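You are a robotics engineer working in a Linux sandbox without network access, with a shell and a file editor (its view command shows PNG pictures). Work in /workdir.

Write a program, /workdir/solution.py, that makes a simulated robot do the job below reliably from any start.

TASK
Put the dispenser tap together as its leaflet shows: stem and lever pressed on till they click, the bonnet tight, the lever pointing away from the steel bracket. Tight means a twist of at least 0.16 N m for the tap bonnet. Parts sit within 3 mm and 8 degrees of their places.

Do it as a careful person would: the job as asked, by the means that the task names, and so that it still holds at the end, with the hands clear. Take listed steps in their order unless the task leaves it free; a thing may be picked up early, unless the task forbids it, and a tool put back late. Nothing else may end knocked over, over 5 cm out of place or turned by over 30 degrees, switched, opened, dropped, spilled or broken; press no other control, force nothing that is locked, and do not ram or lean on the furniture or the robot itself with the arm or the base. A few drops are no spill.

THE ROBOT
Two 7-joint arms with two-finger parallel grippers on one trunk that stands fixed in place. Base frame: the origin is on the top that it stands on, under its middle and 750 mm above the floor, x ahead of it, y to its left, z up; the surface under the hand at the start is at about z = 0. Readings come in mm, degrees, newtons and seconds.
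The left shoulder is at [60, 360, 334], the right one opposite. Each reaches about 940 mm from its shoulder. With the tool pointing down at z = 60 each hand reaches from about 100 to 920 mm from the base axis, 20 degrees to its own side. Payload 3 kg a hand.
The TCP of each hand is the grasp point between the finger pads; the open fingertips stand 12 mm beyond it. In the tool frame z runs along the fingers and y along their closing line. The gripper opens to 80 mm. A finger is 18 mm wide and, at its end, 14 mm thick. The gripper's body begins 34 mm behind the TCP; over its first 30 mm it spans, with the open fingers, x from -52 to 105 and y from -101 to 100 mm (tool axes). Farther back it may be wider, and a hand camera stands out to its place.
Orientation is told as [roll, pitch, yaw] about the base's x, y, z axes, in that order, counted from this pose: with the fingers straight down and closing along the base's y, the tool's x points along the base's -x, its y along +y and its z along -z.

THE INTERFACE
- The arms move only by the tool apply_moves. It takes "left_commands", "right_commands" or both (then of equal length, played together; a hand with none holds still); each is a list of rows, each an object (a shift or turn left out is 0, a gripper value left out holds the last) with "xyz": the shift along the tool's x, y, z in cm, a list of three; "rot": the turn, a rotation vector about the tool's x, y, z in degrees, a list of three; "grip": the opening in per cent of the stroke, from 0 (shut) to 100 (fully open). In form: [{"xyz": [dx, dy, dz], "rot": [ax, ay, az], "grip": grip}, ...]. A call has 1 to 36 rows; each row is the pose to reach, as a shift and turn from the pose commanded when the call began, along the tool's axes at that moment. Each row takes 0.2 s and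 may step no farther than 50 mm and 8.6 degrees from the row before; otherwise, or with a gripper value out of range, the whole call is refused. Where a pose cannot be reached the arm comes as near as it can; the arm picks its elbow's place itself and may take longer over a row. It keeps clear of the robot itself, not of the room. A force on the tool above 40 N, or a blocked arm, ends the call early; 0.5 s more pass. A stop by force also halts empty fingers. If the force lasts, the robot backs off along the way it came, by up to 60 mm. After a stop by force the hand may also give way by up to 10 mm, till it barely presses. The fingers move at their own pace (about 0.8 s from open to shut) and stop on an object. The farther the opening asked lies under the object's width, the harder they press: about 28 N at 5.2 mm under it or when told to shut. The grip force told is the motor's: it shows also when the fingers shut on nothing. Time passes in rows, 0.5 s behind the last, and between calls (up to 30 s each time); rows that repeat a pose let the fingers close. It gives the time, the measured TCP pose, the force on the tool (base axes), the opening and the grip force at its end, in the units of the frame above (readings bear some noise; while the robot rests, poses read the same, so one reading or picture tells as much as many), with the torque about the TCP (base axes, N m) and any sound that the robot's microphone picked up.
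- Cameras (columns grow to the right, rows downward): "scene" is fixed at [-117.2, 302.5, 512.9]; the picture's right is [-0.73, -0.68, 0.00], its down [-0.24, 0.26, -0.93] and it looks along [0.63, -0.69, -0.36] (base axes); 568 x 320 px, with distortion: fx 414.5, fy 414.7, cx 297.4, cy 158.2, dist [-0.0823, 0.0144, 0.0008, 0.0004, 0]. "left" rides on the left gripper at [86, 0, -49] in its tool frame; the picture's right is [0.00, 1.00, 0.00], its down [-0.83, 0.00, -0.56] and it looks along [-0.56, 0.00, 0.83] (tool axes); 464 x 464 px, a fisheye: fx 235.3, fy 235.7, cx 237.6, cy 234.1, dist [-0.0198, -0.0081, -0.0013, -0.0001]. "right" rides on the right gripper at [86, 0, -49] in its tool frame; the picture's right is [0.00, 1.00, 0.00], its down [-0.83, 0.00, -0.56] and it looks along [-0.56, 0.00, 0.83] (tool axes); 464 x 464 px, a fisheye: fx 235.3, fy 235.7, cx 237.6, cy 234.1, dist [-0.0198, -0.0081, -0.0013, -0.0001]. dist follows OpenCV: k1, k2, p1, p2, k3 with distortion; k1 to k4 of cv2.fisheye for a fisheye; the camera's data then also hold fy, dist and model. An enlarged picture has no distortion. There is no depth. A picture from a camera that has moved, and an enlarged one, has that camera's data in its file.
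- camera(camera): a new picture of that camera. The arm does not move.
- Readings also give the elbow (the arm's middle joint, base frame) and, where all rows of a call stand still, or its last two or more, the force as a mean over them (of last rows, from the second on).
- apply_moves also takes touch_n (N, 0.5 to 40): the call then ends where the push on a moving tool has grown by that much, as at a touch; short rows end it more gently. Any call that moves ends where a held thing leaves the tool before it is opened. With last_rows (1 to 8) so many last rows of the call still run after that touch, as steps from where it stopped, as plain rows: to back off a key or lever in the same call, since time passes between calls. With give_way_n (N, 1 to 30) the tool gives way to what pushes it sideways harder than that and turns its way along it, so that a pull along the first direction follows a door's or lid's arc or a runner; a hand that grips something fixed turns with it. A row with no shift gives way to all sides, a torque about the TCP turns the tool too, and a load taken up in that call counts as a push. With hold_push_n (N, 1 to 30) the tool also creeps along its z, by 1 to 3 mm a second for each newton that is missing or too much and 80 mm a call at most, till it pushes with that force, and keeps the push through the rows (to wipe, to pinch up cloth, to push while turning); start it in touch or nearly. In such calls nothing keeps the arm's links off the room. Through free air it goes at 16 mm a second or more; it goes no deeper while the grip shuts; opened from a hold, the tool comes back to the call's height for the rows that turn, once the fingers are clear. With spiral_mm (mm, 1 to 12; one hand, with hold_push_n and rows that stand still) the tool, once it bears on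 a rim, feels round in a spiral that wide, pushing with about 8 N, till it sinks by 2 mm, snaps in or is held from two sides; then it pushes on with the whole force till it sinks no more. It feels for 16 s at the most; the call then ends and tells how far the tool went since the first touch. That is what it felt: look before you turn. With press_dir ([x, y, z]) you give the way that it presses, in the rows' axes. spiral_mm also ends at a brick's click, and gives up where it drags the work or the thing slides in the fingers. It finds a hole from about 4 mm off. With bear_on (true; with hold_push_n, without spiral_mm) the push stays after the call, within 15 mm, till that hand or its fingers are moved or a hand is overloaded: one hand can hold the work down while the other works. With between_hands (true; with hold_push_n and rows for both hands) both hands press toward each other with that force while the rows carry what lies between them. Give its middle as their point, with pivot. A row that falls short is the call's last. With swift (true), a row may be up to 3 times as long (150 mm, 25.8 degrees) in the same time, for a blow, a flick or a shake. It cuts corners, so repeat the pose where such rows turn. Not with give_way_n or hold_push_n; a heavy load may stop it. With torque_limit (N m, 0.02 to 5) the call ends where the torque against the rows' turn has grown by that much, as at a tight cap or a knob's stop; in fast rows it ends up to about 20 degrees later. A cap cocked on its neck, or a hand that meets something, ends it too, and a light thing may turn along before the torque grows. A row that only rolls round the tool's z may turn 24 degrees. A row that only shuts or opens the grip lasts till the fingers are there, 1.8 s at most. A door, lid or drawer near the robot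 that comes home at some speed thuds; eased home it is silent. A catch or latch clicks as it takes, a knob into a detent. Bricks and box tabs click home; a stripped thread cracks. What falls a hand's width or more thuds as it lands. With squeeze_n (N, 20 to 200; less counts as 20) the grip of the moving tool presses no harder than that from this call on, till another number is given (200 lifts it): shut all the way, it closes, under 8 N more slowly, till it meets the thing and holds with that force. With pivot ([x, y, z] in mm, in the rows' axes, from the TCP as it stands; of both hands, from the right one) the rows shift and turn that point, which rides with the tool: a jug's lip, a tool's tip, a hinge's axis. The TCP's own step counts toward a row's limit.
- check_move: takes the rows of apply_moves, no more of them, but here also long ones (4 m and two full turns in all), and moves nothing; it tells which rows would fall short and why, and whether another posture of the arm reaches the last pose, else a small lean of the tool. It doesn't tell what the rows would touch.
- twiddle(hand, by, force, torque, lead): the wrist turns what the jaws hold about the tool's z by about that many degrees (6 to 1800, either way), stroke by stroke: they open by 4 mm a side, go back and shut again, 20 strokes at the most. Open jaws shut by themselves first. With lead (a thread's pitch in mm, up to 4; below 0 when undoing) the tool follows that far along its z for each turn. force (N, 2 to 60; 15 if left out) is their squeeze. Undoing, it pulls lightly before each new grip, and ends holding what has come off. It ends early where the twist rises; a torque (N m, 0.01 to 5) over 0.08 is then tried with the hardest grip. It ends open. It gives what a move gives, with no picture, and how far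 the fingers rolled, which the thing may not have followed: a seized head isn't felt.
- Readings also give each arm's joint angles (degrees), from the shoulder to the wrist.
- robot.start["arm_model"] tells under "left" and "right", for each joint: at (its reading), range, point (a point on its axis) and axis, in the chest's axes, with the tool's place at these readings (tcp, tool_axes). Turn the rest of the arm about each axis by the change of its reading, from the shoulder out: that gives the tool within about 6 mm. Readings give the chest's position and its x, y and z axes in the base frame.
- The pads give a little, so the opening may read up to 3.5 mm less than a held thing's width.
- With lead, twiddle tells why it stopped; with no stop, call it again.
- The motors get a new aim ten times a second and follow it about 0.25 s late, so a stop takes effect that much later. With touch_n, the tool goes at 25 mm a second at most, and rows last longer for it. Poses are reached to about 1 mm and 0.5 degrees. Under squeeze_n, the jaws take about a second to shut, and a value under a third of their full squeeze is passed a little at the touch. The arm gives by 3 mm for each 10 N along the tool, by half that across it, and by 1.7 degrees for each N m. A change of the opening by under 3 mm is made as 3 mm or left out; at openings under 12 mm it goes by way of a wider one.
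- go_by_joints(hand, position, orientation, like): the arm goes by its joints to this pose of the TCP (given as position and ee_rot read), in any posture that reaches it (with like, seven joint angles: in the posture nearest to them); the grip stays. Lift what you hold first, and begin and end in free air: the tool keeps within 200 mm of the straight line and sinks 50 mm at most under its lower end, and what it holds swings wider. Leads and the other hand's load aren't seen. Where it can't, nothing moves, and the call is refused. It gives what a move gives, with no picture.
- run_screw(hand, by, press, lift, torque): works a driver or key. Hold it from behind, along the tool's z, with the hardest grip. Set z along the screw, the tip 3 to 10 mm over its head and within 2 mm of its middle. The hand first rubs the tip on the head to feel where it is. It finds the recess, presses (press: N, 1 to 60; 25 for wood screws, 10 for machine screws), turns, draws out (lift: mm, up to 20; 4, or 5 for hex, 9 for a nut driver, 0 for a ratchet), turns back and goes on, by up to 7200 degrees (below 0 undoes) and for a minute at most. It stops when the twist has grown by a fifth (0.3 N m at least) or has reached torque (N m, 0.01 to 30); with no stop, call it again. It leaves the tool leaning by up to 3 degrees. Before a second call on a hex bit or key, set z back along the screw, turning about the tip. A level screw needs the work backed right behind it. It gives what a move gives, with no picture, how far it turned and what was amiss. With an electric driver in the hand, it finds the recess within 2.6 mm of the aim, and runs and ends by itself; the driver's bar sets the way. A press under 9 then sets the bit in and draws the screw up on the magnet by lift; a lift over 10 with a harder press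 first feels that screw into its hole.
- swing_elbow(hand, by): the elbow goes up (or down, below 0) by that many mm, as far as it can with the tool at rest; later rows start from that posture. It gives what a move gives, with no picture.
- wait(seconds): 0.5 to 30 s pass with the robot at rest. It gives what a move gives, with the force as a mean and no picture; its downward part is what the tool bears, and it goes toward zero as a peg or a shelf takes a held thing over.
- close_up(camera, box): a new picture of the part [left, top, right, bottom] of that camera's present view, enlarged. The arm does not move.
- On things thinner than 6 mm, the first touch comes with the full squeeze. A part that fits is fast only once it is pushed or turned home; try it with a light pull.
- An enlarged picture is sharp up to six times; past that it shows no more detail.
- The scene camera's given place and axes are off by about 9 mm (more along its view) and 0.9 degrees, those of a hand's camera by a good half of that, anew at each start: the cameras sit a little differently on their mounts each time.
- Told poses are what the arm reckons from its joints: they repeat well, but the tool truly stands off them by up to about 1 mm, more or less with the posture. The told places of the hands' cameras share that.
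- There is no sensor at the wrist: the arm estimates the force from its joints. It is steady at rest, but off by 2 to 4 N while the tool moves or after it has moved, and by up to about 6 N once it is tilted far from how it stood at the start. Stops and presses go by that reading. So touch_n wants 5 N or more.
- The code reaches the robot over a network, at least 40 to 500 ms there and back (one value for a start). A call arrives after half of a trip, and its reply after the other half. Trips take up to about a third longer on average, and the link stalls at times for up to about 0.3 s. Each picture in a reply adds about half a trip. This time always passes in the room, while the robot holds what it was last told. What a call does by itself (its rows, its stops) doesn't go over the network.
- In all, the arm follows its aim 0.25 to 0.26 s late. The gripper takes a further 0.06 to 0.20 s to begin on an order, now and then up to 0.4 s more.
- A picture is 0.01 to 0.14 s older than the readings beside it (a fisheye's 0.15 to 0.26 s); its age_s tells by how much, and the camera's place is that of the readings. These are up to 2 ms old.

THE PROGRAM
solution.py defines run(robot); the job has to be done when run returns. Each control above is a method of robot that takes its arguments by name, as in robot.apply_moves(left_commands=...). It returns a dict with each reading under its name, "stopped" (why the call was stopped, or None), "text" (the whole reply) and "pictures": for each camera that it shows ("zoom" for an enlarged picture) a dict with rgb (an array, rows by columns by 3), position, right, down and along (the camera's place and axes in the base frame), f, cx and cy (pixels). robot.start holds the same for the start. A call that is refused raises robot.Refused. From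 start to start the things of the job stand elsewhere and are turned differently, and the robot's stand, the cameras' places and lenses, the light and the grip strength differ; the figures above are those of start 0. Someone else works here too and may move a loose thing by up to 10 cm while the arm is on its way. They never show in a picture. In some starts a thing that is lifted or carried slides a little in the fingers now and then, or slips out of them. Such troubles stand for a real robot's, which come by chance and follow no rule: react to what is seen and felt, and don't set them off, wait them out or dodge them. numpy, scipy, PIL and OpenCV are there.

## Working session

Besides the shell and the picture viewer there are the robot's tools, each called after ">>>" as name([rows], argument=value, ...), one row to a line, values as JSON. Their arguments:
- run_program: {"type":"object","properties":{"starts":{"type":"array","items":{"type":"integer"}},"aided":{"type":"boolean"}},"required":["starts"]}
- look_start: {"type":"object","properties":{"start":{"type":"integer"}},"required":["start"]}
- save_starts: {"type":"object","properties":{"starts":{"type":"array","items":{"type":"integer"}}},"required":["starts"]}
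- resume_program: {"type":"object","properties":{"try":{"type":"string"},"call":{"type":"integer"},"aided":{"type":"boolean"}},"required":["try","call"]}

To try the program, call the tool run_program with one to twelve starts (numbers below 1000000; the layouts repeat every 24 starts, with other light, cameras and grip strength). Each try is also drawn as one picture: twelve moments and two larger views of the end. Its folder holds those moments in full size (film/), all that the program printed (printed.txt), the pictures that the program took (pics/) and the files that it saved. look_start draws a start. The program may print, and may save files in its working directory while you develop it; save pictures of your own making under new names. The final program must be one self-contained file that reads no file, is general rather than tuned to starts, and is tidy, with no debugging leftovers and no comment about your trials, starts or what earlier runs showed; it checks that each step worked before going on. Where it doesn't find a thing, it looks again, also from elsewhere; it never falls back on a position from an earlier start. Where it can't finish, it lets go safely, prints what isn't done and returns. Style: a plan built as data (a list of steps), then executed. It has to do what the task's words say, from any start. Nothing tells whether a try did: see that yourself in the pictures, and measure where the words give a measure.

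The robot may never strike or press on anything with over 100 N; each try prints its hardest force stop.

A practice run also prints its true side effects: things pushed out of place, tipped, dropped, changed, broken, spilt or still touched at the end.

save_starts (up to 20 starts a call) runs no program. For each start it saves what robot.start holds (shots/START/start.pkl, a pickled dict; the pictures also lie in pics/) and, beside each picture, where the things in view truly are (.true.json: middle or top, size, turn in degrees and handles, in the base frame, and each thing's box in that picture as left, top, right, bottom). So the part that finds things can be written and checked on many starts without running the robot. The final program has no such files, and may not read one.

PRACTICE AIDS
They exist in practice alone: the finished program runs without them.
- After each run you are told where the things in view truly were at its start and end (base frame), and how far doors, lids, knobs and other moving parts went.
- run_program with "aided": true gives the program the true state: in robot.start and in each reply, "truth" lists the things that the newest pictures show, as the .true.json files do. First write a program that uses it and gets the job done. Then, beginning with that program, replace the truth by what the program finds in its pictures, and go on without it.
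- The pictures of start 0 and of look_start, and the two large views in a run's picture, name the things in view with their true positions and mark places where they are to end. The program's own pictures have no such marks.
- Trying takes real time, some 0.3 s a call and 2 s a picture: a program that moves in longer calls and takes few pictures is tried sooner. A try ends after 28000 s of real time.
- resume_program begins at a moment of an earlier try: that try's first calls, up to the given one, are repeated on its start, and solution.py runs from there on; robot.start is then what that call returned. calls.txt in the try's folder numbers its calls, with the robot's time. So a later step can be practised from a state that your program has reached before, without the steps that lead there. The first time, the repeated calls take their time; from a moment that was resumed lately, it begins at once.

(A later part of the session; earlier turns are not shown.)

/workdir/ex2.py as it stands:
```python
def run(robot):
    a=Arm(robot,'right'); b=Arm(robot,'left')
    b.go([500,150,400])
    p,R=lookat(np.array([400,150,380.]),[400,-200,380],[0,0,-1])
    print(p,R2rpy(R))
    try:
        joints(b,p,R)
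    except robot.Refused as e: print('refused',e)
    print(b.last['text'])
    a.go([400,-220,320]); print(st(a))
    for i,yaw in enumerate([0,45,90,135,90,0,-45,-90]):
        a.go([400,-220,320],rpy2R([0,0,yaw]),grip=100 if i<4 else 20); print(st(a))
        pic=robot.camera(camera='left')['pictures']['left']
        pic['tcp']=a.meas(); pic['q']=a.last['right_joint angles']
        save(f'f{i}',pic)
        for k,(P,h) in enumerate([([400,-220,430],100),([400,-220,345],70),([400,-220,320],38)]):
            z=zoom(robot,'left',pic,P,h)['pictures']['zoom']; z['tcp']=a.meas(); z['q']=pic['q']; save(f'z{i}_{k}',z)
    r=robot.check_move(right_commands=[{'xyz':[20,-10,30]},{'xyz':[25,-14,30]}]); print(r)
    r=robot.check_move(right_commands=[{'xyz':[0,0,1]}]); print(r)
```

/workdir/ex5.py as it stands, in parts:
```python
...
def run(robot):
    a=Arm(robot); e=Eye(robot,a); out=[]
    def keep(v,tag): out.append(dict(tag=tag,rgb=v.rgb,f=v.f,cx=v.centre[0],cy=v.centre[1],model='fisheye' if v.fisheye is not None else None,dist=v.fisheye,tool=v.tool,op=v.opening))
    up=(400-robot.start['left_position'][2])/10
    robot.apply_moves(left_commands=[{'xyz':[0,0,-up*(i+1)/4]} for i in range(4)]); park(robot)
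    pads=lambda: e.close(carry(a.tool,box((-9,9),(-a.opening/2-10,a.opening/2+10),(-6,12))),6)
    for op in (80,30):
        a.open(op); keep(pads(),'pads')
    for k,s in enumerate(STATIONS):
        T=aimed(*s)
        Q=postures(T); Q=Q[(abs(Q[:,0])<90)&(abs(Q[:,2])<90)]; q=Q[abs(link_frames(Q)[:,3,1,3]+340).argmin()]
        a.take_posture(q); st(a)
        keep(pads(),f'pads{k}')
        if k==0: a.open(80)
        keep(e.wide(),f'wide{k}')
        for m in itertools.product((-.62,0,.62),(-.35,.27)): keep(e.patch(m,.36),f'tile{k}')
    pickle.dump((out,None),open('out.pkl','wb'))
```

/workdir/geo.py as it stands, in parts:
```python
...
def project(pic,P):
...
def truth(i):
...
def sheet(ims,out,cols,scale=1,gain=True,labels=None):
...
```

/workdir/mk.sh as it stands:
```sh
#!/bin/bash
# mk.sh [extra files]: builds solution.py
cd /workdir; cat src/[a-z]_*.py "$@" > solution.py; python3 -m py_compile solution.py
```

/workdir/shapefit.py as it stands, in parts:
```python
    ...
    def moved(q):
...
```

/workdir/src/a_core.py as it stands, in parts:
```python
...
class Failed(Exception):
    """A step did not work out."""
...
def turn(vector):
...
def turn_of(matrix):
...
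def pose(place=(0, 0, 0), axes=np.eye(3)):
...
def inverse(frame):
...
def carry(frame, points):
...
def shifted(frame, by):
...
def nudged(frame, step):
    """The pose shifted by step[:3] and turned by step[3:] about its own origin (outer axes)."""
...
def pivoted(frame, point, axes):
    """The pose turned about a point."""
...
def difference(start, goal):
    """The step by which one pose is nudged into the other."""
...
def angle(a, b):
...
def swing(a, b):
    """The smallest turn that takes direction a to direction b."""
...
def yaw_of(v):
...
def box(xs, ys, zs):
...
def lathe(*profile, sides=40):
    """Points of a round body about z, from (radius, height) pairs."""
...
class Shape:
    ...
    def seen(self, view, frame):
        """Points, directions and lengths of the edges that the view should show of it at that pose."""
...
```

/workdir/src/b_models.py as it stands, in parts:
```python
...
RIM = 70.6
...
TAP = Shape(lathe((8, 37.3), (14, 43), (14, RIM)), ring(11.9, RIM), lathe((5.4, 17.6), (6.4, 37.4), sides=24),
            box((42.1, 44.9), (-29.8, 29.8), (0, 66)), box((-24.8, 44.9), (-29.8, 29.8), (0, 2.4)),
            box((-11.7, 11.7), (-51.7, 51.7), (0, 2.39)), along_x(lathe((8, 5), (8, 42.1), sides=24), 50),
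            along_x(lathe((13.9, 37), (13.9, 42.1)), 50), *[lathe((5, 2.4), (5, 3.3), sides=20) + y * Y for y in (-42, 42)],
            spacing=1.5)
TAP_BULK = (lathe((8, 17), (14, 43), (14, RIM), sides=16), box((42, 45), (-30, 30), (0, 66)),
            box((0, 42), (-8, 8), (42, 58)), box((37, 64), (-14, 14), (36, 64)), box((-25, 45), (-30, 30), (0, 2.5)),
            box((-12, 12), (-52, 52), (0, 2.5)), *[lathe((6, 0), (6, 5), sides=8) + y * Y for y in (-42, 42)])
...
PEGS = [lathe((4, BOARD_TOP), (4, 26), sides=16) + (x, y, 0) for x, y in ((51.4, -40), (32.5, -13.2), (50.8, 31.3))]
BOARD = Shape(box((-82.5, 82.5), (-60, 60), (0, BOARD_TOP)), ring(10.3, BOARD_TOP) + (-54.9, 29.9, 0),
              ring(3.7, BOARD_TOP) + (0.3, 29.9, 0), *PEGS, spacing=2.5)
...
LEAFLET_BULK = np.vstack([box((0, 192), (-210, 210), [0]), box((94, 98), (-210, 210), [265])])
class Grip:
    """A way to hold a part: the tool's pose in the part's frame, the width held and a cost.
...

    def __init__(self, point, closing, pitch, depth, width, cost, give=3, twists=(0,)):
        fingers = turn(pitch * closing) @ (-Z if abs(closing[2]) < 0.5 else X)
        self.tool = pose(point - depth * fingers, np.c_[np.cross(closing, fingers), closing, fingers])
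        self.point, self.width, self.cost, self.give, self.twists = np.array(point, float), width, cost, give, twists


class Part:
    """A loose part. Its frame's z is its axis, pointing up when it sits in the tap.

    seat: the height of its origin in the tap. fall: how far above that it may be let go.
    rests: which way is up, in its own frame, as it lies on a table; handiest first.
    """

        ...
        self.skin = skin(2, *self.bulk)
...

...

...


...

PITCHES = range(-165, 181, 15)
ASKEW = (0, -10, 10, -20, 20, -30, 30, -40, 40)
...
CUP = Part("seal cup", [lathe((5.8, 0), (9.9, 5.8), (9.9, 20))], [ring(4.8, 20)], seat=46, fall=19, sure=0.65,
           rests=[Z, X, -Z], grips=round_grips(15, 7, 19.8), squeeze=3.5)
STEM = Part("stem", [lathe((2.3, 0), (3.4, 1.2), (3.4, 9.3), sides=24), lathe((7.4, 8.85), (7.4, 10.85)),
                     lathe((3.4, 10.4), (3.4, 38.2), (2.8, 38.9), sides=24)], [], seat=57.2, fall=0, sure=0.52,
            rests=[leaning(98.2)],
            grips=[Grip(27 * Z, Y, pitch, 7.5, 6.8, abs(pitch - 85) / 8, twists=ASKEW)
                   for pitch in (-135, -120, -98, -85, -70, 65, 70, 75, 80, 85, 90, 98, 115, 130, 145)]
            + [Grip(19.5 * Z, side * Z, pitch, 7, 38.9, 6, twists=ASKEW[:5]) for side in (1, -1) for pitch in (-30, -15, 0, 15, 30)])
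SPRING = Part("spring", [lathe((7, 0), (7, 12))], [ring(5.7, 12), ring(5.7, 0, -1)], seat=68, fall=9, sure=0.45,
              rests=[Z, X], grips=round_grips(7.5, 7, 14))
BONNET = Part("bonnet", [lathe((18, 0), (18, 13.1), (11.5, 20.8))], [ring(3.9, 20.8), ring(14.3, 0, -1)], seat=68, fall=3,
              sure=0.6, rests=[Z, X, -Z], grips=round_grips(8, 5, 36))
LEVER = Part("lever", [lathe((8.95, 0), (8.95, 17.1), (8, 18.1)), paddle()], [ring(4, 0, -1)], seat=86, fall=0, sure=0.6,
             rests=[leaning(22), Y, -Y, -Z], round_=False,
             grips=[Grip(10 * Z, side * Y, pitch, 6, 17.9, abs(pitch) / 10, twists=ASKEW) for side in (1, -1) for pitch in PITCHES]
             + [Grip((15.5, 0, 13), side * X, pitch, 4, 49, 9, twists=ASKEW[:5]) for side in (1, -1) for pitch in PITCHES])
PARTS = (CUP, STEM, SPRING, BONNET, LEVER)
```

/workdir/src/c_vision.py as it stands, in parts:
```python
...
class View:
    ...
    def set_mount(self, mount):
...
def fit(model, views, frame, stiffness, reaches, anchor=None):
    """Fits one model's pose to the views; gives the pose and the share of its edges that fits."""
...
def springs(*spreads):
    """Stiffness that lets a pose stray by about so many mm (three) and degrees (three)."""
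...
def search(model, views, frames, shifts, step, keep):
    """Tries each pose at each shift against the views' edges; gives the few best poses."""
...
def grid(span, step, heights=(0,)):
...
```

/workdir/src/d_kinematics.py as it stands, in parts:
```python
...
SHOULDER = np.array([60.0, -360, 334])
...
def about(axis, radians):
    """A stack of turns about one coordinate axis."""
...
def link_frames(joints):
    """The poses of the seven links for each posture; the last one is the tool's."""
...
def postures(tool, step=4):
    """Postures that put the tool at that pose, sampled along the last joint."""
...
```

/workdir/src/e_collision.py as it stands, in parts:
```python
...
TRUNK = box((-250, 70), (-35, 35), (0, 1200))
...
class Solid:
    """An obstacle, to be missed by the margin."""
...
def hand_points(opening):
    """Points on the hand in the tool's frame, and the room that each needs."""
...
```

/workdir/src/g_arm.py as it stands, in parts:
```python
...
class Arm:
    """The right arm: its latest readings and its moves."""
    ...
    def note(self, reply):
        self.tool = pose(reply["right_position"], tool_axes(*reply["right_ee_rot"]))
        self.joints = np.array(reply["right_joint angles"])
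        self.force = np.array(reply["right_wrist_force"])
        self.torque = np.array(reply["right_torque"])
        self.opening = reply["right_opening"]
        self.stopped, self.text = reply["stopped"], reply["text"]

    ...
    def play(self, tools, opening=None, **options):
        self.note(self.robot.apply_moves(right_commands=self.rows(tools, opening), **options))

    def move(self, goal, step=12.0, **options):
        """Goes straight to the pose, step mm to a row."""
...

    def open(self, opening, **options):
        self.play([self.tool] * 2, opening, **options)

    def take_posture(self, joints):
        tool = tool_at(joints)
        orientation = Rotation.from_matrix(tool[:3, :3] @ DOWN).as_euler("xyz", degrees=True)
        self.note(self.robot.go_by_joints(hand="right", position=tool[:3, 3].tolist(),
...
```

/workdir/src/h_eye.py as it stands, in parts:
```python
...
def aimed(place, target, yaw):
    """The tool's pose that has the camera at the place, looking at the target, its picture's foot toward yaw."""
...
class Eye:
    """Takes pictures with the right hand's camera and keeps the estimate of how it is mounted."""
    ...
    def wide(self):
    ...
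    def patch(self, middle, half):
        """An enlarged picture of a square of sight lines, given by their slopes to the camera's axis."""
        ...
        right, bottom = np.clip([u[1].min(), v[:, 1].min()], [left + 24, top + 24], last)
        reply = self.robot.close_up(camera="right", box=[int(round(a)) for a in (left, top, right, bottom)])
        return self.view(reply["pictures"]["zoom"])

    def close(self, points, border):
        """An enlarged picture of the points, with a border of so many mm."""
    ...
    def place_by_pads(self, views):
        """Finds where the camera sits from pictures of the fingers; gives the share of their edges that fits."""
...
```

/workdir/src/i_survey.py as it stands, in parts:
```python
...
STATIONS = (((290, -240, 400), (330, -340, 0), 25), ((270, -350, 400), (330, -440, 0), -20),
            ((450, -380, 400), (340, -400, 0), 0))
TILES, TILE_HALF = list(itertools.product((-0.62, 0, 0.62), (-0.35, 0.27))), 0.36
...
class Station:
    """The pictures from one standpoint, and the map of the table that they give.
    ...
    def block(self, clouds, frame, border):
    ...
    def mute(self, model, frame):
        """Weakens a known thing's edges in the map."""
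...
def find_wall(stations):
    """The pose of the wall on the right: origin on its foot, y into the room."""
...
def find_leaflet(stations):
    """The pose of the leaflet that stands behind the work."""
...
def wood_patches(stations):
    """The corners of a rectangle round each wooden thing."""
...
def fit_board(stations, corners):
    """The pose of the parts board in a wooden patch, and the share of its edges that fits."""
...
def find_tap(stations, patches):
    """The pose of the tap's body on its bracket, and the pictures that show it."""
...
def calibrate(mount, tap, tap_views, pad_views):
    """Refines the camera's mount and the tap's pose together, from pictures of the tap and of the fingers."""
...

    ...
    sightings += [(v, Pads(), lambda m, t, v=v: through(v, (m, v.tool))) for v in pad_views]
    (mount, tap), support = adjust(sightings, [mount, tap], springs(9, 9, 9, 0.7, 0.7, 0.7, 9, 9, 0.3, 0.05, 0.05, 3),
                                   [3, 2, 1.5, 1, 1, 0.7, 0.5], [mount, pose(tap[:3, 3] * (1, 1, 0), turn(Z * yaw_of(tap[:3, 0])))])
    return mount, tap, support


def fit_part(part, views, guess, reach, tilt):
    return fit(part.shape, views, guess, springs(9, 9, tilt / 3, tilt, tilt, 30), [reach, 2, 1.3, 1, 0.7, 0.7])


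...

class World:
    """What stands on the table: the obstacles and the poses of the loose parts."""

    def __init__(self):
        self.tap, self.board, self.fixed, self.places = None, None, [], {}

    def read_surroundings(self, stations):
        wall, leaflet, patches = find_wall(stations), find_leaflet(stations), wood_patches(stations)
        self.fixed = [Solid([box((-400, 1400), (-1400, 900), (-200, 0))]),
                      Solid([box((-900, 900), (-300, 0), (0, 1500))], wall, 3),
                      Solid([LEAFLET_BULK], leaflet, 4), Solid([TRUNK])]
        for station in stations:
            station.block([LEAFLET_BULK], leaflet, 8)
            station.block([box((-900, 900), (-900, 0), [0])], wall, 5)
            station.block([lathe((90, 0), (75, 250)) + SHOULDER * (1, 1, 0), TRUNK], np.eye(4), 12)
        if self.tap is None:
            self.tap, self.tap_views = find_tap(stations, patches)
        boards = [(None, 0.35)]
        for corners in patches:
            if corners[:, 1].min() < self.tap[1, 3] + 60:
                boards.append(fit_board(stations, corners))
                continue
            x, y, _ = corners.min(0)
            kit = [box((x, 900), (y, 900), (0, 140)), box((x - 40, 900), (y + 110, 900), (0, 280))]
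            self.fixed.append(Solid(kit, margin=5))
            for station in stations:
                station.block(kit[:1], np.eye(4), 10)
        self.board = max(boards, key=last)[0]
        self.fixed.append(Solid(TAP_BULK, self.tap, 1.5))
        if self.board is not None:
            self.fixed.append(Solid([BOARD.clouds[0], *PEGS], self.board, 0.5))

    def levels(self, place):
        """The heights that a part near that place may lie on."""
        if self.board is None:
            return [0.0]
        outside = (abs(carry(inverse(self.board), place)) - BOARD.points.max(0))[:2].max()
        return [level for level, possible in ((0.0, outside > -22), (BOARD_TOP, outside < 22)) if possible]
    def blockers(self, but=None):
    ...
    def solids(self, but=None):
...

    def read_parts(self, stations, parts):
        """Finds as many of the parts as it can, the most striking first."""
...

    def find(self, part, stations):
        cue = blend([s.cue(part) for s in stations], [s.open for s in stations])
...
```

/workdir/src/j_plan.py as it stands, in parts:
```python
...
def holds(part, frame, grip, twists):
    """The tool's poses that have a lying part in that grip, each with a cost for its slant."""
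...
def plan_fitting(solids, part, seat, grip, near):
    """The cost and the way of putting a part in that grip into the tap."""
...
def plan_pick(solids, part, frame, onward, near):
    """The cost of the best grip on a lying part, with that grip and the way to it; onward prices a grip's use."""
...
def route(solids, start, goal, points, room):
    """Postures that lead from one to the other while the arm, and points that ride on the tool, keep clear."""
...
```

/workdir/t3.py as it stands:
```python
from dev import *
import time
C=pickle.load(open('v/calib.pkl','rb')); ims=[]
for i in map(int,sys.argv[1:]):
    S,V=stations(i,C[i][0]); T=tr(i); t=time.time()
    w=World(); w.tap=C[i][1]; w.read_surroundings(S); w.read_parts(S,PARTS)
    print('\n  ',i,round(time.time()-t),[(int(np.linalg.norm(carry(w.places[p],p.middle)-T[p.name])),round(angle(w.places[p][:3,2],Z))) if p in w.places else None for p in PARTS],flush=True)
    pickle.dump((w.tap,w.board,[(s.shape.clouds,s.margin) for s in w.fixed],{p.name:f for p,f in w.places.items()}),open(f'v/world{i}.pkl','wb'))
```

View /workdir/v/m1.png

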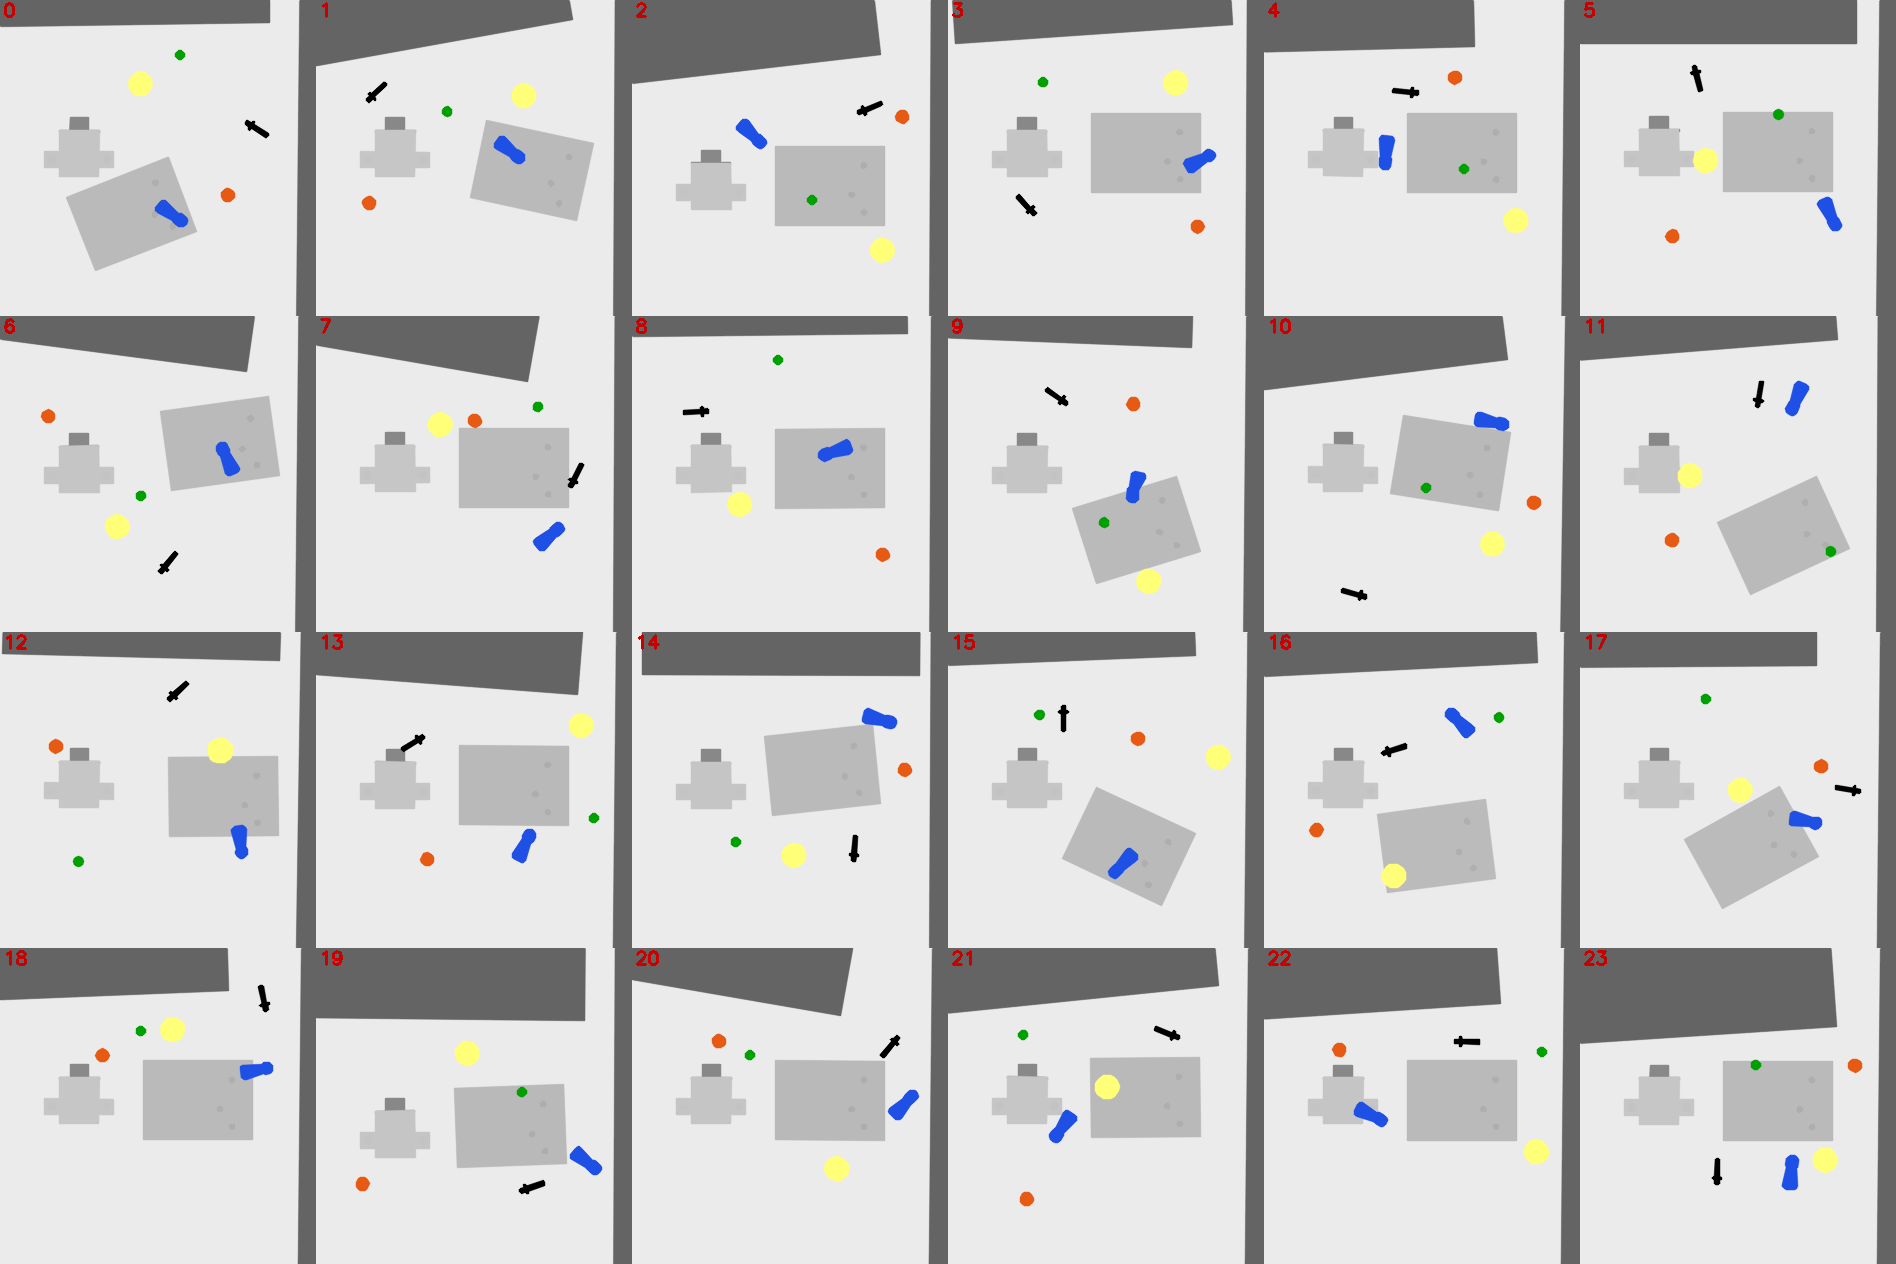

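```bash
cd /workdir && cat > src/k_hand.py <<'E'


# ---------------------------------------------------------------- looking, picking and placing

class Worker:
    """The right arm with its camera, its picture of the table and what it holds."""

    def __init__(self, robot):
        self.robot, self.arm, self.world = robot, Arm(robot), World()
        self.eye = Eye(robot, self.arm)
        self.part, self.grip = None, None

    def travel(self, joints):
        """Takes the arm to a posture by a way that is clear."""
        points, room = hand_points(self.arm.opening)
        if self.part is not None:
            held = carry(inverse(self.grip.tool), self.part.skin)
            points, room = np.vstack([points, held]), np.r_[room, np.zeros(len(held))]
        for goal in route(self.world.solids(), self.arm.joints, joints, points, room):
            start = self.arm.joints
            for posture in np.linspace(start, goal, int(abs(goal - start).max() / 45) + 2)[1:]:
                self.arm.take_posture(posture)
                if self.arm.stopped:
                    raise Failed("the arm met something on its way")

    def stand_at(self, station):
        found = postures(aimed(*station))
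        found = found[(abs(found[:, 0]) < 90) & (abs(found[:, 2]) < 90)]
        joints = found[abs(link_frames(found)[:, 3, 1, 3] - SHOULDER[1] - 20).argmin()]
        self.travel(joints) if self.world.fixed else self.arm.take_posture(joints)

    def pictures_from(self, station):
        self.stand_at(station)
        return self.eye.wide(), [self.eye.patch(middle, TILE_HALF) for middle in TILES]

    def pads_view(self):
        side = self.arm.opening / 2 + 10
        return self.eye.close(carry(self.arm.tool, box((-9, 9), (-side, side), (-6, 12))), 6)

    def first_survey(self):
        """Finds the tap and, with its help, the true seat of the camera; then all else."""
        pads = []
        for opening in (30, 80):
            self.arm.open(opening)
            pads.append(self.pads_view())
        pictures = []
        for station in STATIONS:
            pictures.append(self.pictures_from(station))
            pads.append(self.pads_view())
        views = pads + [view for wide, tiles in pictures for view in [wide, *tiles]]
        if self.eye.place_by_pads(pads) < 0.35:
            raise Failed("the fingers do not show as they should")
        for view in views:
            view.set_mount(self.eye.mount)
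        stations = [Station(*p) for p in pictures]
        tap, tap_views = find_tap(stations, self.world.read_room(stations))
        self.eye.mount, self.world.tap = calibrate(self.eye.mount, tap, tap_views, pads)
        for view in views:
            view.set_mount(self.eye.mount)
        self.world.read([Station(*p) for p in pictures])

    def survey(self):
        self.arm.open(80)
        self.world.read([Station(*self.pictures_from(station)) for station in STATIONS])

    def view_of(self, points, border, but):
        view = self.eye.close(points, border)
        view.blockers += self.world.blockers(but)
        return view

    def look_closely(self, part):
        """The pose of a lying part, from a close picture, or None if it is not where it was."""
        frame = self.world.places[part]
        middle = carry(frame, part.middle)
        views = [self.view_of(carry(frame, part.skin), 12, part)]
        guesses = [pivoted(frame, middle, turn(by * Z)) for by in (0, -8, 8)]
        guesses = search(part.shape, views, guesses, grid(6, 1), 1, 2)
        frame, support = max((fit_part(part, views, g, 2, 1.5) for g in guesses), key=last)
        frame, support = or_leaning(part, views, frame, support)
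        return frame if support > part.sure - 0.15 else None

    def follow_part(self, part, reach):
        """Moves the reach along with the part as a close look finds it; False if that is too far."""
        before, after = self.world.places[part], self.look_closely(part)
        if after is None:
            del self.world.places[part]
            return False
        self.world.places[part] = after
        shift = carry(after, part.middle) - carry(before, part.middle)
        axes = swing(before[:3, 2], after[:3, 2]) if part.round else after[:3, :3] @ before[:3, :3].T
        if np.linalg.norm(shift) > 5 or np.linalg.norm(turn_of(axes)) > 9:
            return False
        yawed = turn(Z * turn_of(axes)[2])
        reach.goal, reach.hover = (shifted(pivoted(tool, carry(before, part.middle), yawed), shift)
                                   for tool in (reach.goal, reach.hover))
        return True

    def grasp(self, part, grip, reach):
        """Comes down on the part, grips it and lifts it."""
        arm = self.arm
        arm.open(reach.opening)
        self.travel(reach.joints)
        if not self.follow_part(part, reach):
            raise Failed(f"the {part.name} is not where it was")
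        arm.move(reach.hover)
        arm.move(nudged(reach.goal, difference(reach.goal, reach.hover) * 20 / HOVER))
        if not self.follow_part(part, reach):
            arm.move(reach.hover)
            raise Failed(f"the {part.name} is not where it was")
        arm.settle(nudged(reach.goal, difference(reach.goal, reach.hover) * 18 / HOVER))
        arm.move(reach.goal, 3, touch_n=7)
        arm.open(grip.width - part.squeeze if part.squeeze else 0)
        self.part, self.grip = part, grip.like(inverse(self.world.places.pop(part)) @ arm.tool)
        arm.move(reach.hover, 6)

    def look_at_held(self):
        """Measures how the part sits in the fingers; gives the picture."""
        part, tool = self.part, self.arm.tool
        frame = tool @ inverse(self.grip.tool)
        view = self.view_of(carry(frame, part.skin), 12, part)
        frame, support = fit_held(part, view, frame, self.grip)
        self.grip = self.grip.like(inverse(frame) @ tool)
        return support
E
python3 - <<'E'
s=open('/workdir/src/i_survey.py').read()
old=s[s.index("    def __init__(self):\n        self.tap"):s.index("    def levels")]
new='''    def __init__(self):
        self.tap, self.board, self.fixed, self.places, self.seated = None, None, [], {}, []

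    def read_room(self, stations):
        """Finds the wall and the leaflet; gives the wooden patches between them."""
        wall, leaflet = find_wall(stations), find_leaflet(stations)
        self.fixed = [Solid([box((-400, 1400), (-1400, 900), (-200, 0))]),
                      Solid([box((-900, 900), (-300, 0), (0, 1500))], wall, 3),
                      Solid([LEAFLET_BULK], leaflet, 4), Solid([TRUNK])]
        for station in stations:
            station.block([LEAFLET_BULK], leaflet, 8)
            station.block([box((-900, 900), (-900, 0), [0])], wall, 5)
            station.block([lathe((90, 0), (75, 250)) + SHOULDER * (1, 1, 0), TRUNK], np.eye(4), 12)
        return wood_patches(stations)

    def read(self, stations):
        """Finds all that can have moved."""
        boards = [(None, 0.35)]
        for corners in self.read_room(stations):
            if corners[:, 1].min() < self.tap[1, 3] + 60:
                boards.append(fit_board(stations, corners))
                continue
            x, y, _ = corners.min(0)
            other_kit = [box((x, 900), (y, 900), (0, 140)), box((x - 40, 900), (y + 110, 900), (0, 280))]
            self.fixed.append(Solid(other_kit, margin=5))
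            for station in stations:
                station.block(other_kit[:1], np.eye(4), 10)
        self.board = max(boards, key=last)[0]
        self.fixed.append(Solid(TAP_BULK, self.tap, 1.5))
        if self.board is not None:
            self.fixed.append(Solid([BOARD.clouds[0], *PEGS], self.board, 0.5))
        self.read_parts(stations)

'''
s=s.replace(old,new)
old=s[s.index("    def read_parts"):s.index("    def find(")]
s=s.replace(old,'''    def read_parts(self, stations):
        """Finds as many of the loose parts as it can, the most striking first."""
        self.places = {part: self.places[part] for part in self.seated}
        for station in stations:
            station.block(TAP_BULK[:4], self.tap, 3)
            station.mute(TAP, self.tap)
            if self.board is not None:
                station.mute(BOARD, self.board)
        for part in self.seated + [part for part in (LEVER, CUP, STEM, BONNET, SPRING) if part not in self.seated]:
            frame = self.places[part] if part in self.seated else self.find(part, stations)
            if frame is not None:
                self.places[part] = frame
                for station in stations:
                    station.block(part.bulk, frame, 4)

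''')
s=s.replace("    return mount, tap, support\n","    return mount, tap\n").replace("(mount, tap), support = adjust","(mount, tap), _ = adjust")
import re
s=re.sub(r"\n *print\(part.name.*","",s)
s=s.replace("springs(9, 9, tilt / 3, tilt, tilt, 30)","springs(9, 9, max(tilt / 3, 0.3), tilt, tilt, 30)")
s=s.replace('''class World:''','''def fit_held(part, view, guess, grip):
    """The pose of a part between the fingers, where it may have slid or swivelled, and how well it fits."""
    axes, point = view.tool[:3, :3], carry(guess, grip.point)
    guess = shifted(guess, -axes[:, 1] * ((point - view.tool[:3, 3]) @ axes[:, 1]))
    guesses = [pivoted(guess, point, turn(by * axes[:, 1])) for by in range(-30, 31, 6)]
    guesses = [guess] + search(part.shape, [view], guesses, grid(6, 1) @ axes.T[[0, 2, 1]], 1, 3)
    outer = np.kron(np.eye(2), axes)
    stiffness = outer @ springs(3, 1, 2, 3, 10, 5) @ outer.T
    return max((fit(part.shape, [view], g, stiffness, [2, 1.3, 1, 0.7, 0.5, 0.5]) for g in guesses), key=last)


class World:''')
open('/workdir/src/i_survey.py','w').write(s)
s=open('/workdir/src/b_models.py').read()
s=s.replace('''cost, give, twists

''','''cost, give, twists

    def like(self, tool):
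        """The same grip as it has truly come about."""
        return Grip(self.point, tool, self.width, self.cost)

''')
old=s[s.index("    def __init__(self, point, closing"):s.index("    def like")]
s=s.replace(old,'''    def __init__(self, point, tool, width, cost, give=3, twists=(0,)):
        self.point, self.tool = np.array(point, float), tool
        self.width, self.cost, self.give, self.twists = width, cost, give, twists

''')
s=s.replace("class Part:",'''def grip_at(point, closing, pitch, depth, *rest, **options):
    """A grip on a point that lies depth beyond the TCP, with the fingers pitched about their closing line."""
    fingers = turn(pitch * closing) @ (-Z if abs(closing[2]) < 0.5 else X)
    return Grip(point, pose(point - depth * fingers, np.c_[np.cross(closing, fingers), closing, fingers]), *rest, **options)


class Part:''')
head,tail=s.split("PITCHES = ")
s=head+"PITCHES = "+tail.replace("Grip(","grip_at(")
open('/workdir/src/b_models.py','w').write(s)
s=open('/workdir/src/g_arm.py').read()
s=s.replace('''    def open(self''','''    def settle(self, goal):
        """Goes to the pose and corrects what is left over."""
        for _ in range(3):
            self.move(goal, 6)
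            if abs(difference(self.tool, goal)).max() < 0.25:
                break

    def open(self''')
open('/workdir/src/g_arm.py','w').write(s)
s=open('/workdir/t3.py').read()
s=s.replace("w.read_surroundings(S); w.read_parts(S,PARTS)","w.read(S)").replace("'\\n  ',","")
open('/workdir/t3.py','w').write(s)
E
cat > dbg.py <<'E'


# ================================================================ development overlay
import pickle, time, traceback
np.set_printoptions(suppress=True,linewidth=200,precision=1)
LOG=open('log.txt','w')
def log(*a): print(*a,file=LOG); LOG.flush()
NCALL=[0]; CROPS=[]
def overlay(view,pairs,label):
    im=view.rgb.astype(np.float32); im=(255*np.clip(im/np.percentile(im,99.5),0,1)**0.7).astype(np.uint8)
    for (model,frame),col in zip(pairs,((0,255,0),(255,0,255),(255,255,0))):
        for u in view.project(carry(frame,model.seen(view,frame)[0])):
            cv2.circle(im,(int(round(u[0]*16)),int(round(u[1]*16))),10,col,-1,cv2.LINE_AA,4)
    n=len(CROPS); CROPS.append(n)
    cv2.putText(im,'%d %s'%(n,label),(4,18),0,0.6,(0,0,0),4); cv2.putText(im,'%d %s'%(n,label),(4,18),0,0.6,(255,255,0),1)
    cv2.imwrite('o%03d.jpg'%n,im[...,::-1])
    pickle.dump(dict(pic={k:v for k,v in view.picture.items()},tool=view.tool,op=view.opening,camera=view.camera,frames=[f for m,f in pairs],label=label),open('o%03d.pkl'%n,'wb'))
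    return n
class Spy:
    def __init__(s,r): s.r=r; s.start=r.start; s.Refused=r.Refused; s.truth={}
    def __getattr__(s,name):
        f=getattr(s.r,name)
        def g(**k):
            r=f(**k); NCALL[0]+=1
            for t in r.get('truth',[]) or []: s.truth[t['name']]=t
            if name not in('camera','close_up','check_move'):
                o={a:b for a,b in k.items() if a not in('right_commands','left_commands','hand','position','orientation','like')}
                x=[l for l in r['text'].split('\n') if l and not l.startswith(('left_','right_','chest','clock','truth'))]
                q=np.array(r['right_joint angles']); dev=' dev %.0f'%abs(q-k['like']).max() if k.get('like') else ''
                log('#%d t%.0f'%(NCALL[0],r['clock']),name[:5],len(k.get('right_commands',[])),o or '','p',np.array(r['right_position']),'q',q.round().astype(int),'F',np.array(r['right_wrist_force']),'Tz',r['right_torque'][2],'op',r['right_opening'],r['right_grip_force'],dev,r['stopped'] or '',' / '.join(x)[:400])
            return r
        return g
def pz(part,f): return '%s mid %s tilt %.1f az %.0f yaw %.1f'%(part.name,carry(f,part.middle),angle(f[:3,2],Z),yaw_of(f[:3,2]),yaw_of(f[:3,0]))
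_fh=fit_held
def fit_held(part,view,guess,grip):
    f,s=_fh(part,view,guess,grip); n=overlay(view,[(part.shape,f)],'held %.2f'%s)
    a,b=inverse(view.tool)@guess,inverse(view.tool)@f
    log('  o%d held'%n,pz(part,f),'sup %.2f'%s,'point',carry(b,grip.point),'moved',carry(b,grip.point)-carry(a,grip.point),difference(a,b)[3:]); return f,s
_ol=or_leaning
def or_leaning(part,views,frame,support):
    f,s=_ol(part,views,frame,support)
    if len(views)==1: log('  o%d look'%overlay(views[0],[(part.shape,f)],'look %.2f'%s),pz(part,f),'sup %.2f'%s)
    return f,s
_rd=World.read
def _read(self,st):
    _rd(self,st); log('SURVEY tap',self.tap[:3,3],*['\n    '+pz(p,f) for p,f in self.places.items()])
World.read=_read
def pitch_of(g): return round(float(np.degrees(np.arctan2(g.tool[2,0],-g.tool[2,2]))))
_gr=Worker.grasp
def _grasp(self,part,grip,reach):
    log('GRASP',part.name,'point',grip.point,'w',grip.width,'pitch',pitch_of(grip),'lean %.0f'%angle(reach.goal[:3,2],-Z),'goal',reach.goal[:3,3],'open %.1f'%reach.opening,'q',reach.joints.round())
    return _gr(self,part,grip,reach)
Worker.grasp=_grasp
E
cat > ex6.py <<'E'
import functools
def tru(w,n):
    t=w.robot.truth.get(n); log('  TRUTH',t and {k:t[k] for k in ('name','centre','tilt','yaw','foot_top_z') if k in t})
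def fetch(w,p):
    S=w.world.solids(p); seat=w.world.seat(p)
    fitting=functools.cache(lambda g: plan_fitting(S,p,seat,g,w.arm.joints))
    c,(g,re)=plan_pick(S,p,w.world.places[p],lambda g: fitting(g)[0],w.arm.joints)
    w.grasp(p,g,re); w.look_at_held()
def aim(w,p,re,h):
    """held part h above its seat, lined up by one picture"""
    a=w.arm
    for k in range(2):
        seat=w.world.seat(p); f=a.tool@inverse(w.grip.tool)
        want=pose(seat[:3,3]+h*Z,swing(f[:3,2],Z)@f[:3,:3] if p.round else seat[:3,:3])
        a.settle(want@w.grip.tool)
        f=a.tool@inverse(w.grip.tool)
        v=w.view_of(np.vstack([carry(f,p.skin),carry(w.world.tap,lathe((16,55),(16,RIM)))]),6,p)
        f,s=fit_held(p,v,f,w.grip); w.grip=w.grip.like(inverse(f)@a.tool)
        v.blockers=[v.blockers[0],(p.shape,f)]+[(q.shape,w.world.places[q]) for q in w.world.seated]
        t,s=fit(TAP,[v],w.world.tap,springs(2,2,0.5,0.05,0.05,0.3),[2,1.3,1,0.7,0.5])
        log('  o%d tap'%overlay(v,[(TAP,t)],'tap %.2f'%s),difference(w.world.tap,t),round(s,2)); w.world.tap=t
    seat=w.world.seat(p); f=a.tool@inverse(w.grip.tool)
    want=pose(seat[:3,3]+h*Z,swing(f[:3,2],Z)@f[:3,:3] if p.round else seat[:3,:3])
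    a.settle(want@w.grip.tool)
def bring(w,p,h):
    c,re=plan_fitting(w.world.solids(p),p,w.world.seat(p),w.grip,w.arm.joints); log('FIT',c,re.goal[:3,3],re.joints.round())
    w.travel(re.joints); aim(w,p,re,h); return re
def snap(w,label):
    v=w.view_of(carry(w.world.tap,lathe((20,55),(20,105))),6,None); overlay(v,[],label)
    for n in ('seal cup','valve stem','tap spring','tap bonnet','blue tap lever'):
        if w.robot.truth.get(n) and w.robot.truth[n]['centre'][2]>40: tru(w,n)
def letgo(w,p,re):
    w.arm.open(re.opening); w.arm.move(shifted(w.arm.tool,Z*35),6); w.part=None
    w.world.places[p]=w.world.seat(p); w.world.seated.append(p); snap(w,'after')
def low(w): return (w.arm.tool@inverse(w.grip.tool))[2,3]
def start(robot):
    robot=Spy(robot); w=Worker(robot)
    up=(400-robot.start['left_position'][2])/10
    robot.apply_moves(left_commands=[{'xyz':[0,0,-up*(i+1)/4]} for i in range(4)]); robot.go_by_joints(hand='left',position=[500,250,400],orientation=[0,0,0])
    w.first_survey(); return w
def run(robot):
    w=start(robot); a=w.arm
    fetch(w,CUP); re=bring(w,CUP,30); a.move(shifted(a.tool,Z*(re.goal[2,3]-a.tool[2,3])),3,touch_n=7); letgo(w,CUP,re)
    fetch(w,STEM); re=bring(w,STEM,16)
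    a.move(shifted(a.tool,-Z*20),2,touch_n=6); log('low',low(w)); snap(w,'touch')
    for k in range(6):
        a.play([shifted(a.tool,-Z*1.5)]*3); log('low',low(w))
        if abs(a.force).max()>30: break
    snap(w,'pressed'); letgo(w,STEM,re)
    fetch(w,SPRING); re=bring(w,SPRING,32); a.move(shifted(a.tool,Z*(re.goal[2,3]-a.tool[2,3])),3,touch_n=7); letgo(w,SPRING,re)
    pickle.dump((w.eye.mount,w.world.tap,w.world.board,[(s.shape.clouds,s.margin) for s in w.world.fixed],{p.name:f for p,f in w.world.places.items()}),open('state.pkl','wb'))
    log('calls',NCALL)
E
cat > ov.py <<'E'
import sys,glob,cv2,numpy as np
from geo import sheet
r=sorted(glob.glob('runs/%03d_start%s'%(int(sys.argv[1]),sys.argv[2])))[0]
fs=sorted(glob.glob(r+'/o*.jpg'))
if len(sys.argv)>3 and sys.argv[3]!='all':
    ids=[k for a in sys.argv[3].split(',') for k in (range(int(a.split('-')[0]),int(a.split('-')[1])+1) if '-' in a else [int(a)])]
    fs=[fs[k] for k in ids if k<len(fs)]
sc=float(sys.argv[4]) if len(sys.argv)>4 else 0.6
sheet([cv2.imread(f)[...,::-1] for f in fs],'v/m1.png',min(len(fs),int(1900/464/sc)),scale=sc,gain=False)
E
./mk.sh dbg.py ex6.py && python3 t5.py 16 9 11 6 15
```

```text
16 seal  7.2 p15 l14 e15/12 r2 3s | stem  4.4 p80 l18 e17/29 r3 1s | spri  5.7 p15 l15 e15/12 r3 2s | bonn  7.3 p15 l14 e10/12 r2 4s | leve STAGE 2 w18
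9 seal  5.2 p15 l14 e33/12 r2 3s | stem STAGE 27 w7 | spri  6.0 p30 l30 e18/22 r1 4s | bonn  9.6 p30 l29 e7/22 r5 3s | leve STAGE 3 w18
11 seal  7.9 p15 l15 e10/12 rX 9s | stem STAGE 6 w7 | spri STAGE inf | bonn  9.0 p45 l45 e12/26 r2 3s | leve STAGE 2 w18
6 seal  5.2 p15 l15 e23/12 r3 3s | stem  7.3 p75 l23 e11/38 r2 2s | spri  5.7 p30 l30 e22/22 r2 3s | bonn  6.2 p15 l15 e16/14 r1 3s | leve STAGE 5 w18
15 seal  4.6 p15 l15 e23/12 r2 3s | stem STAGE 3 w7 | spri  4.1 p15 l14 e29/12 r1 1s | bonn 12.8 p-30 l29 e25/23 r2 3s | leve STAGE 10 w18
```

>>> run_program(starts=[16], aided=true)

```text
start 16: the program ran to its end; ended at 213 s after 149 calls; force stops 0; side effects: none; picture: runs/014_start16/film.png
truly, at the start (base frame, mm): seal cup middle [279.0, -174.0, 10.0], turned 60.0 degrees; tap spring middle [449.0, -449.0, 6.0], turned 170.0 degrees; valve stem middle [401.0, -292.0, 6.0], turned -19.0 degrees; tap bonnet middle [209.0, -291.0, 24.0], turned -17.0 degrees; blue tap lever middle [442.0, -391.0, 6.0], turned -46.0 degrees; mill spindle middle [403.0, 5.0, 68.0], turned -90.0 degrees; dispenser tap leaflet middle [616.0, -295.0, 133.0], turned -87.0 degrees; spring collar middle [403.0, 59.0, 18.0], turned -90.0 degrees; domed nut middle [346.0, 2.0, 23.0], turned -90.0 degrees; tap parts board middle [254.0, -356.0, 13.0], turned -82.0 degrees; mill spring middle [403.0, 113.0, 20.0], turned -90.0 degrees; thumb nut middle [346.0, 56.0, 21.0], turned -90.0 degrees; thumb nut middle [346.0, 109.0, 21.0], turned -90.0 degrees; grind ring middle [406.0, 167.0, 21.0], turned -90.0 degrees; mill parts board middle [348.0, 85.0, 11.0], turned -90.0 degrees; crank knob middle [290.0, 30.0, 29.0], turned -90.0 degrees
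truly, at the end (base frame, mm): seal cup middle [338.0, -215.0, 56.0], turned 40.0 degrees; tap spring middle [339.0, -215.0, 74.0], turned 60.0 degrees; valve stem middle [338.0, -215.0, 77.0], turned -68.0 degrees; tap bonnet middle [209.0, -291.0, 24.0], turned -17.0 degrees; blue tap lever middle [442.0, -391.0, 6.0], turned -46.0 degrees; tap parts board middle [254.0, -356.0, 13.0], turned -82.0 degrees; mill spindle middle [403.0, 5.0, 68.0], turned -90.0 degrees; domed nut middle [346.0, 2.0, 23.0], turned -90.0 degrees; crank knob middle [290.0, 30.0, 29.0], turned -90.0 degrees; dispenser tap leaflet middle [616.0, -295.0, 133.0], turned -87.0 degrees; thumb nut middle [346.0, 56.0, 21.0], turned -90.0 degrees; spring collar middle [403.0, 59.0, 18.0], turned -90.0 degrees; mill parts board middle [348.0, 85.0, 11.0], turned -90.0 degrees; thumb nut middle [346.0, 109.0, 21.0], turned -90.0 degrees; mill spring middle [403.0, 113.0, 20.0], turned -90.0 degrees; hand mill leaflet middle [642.0, 330.0, 133.0], turned -90.0 degrees
```

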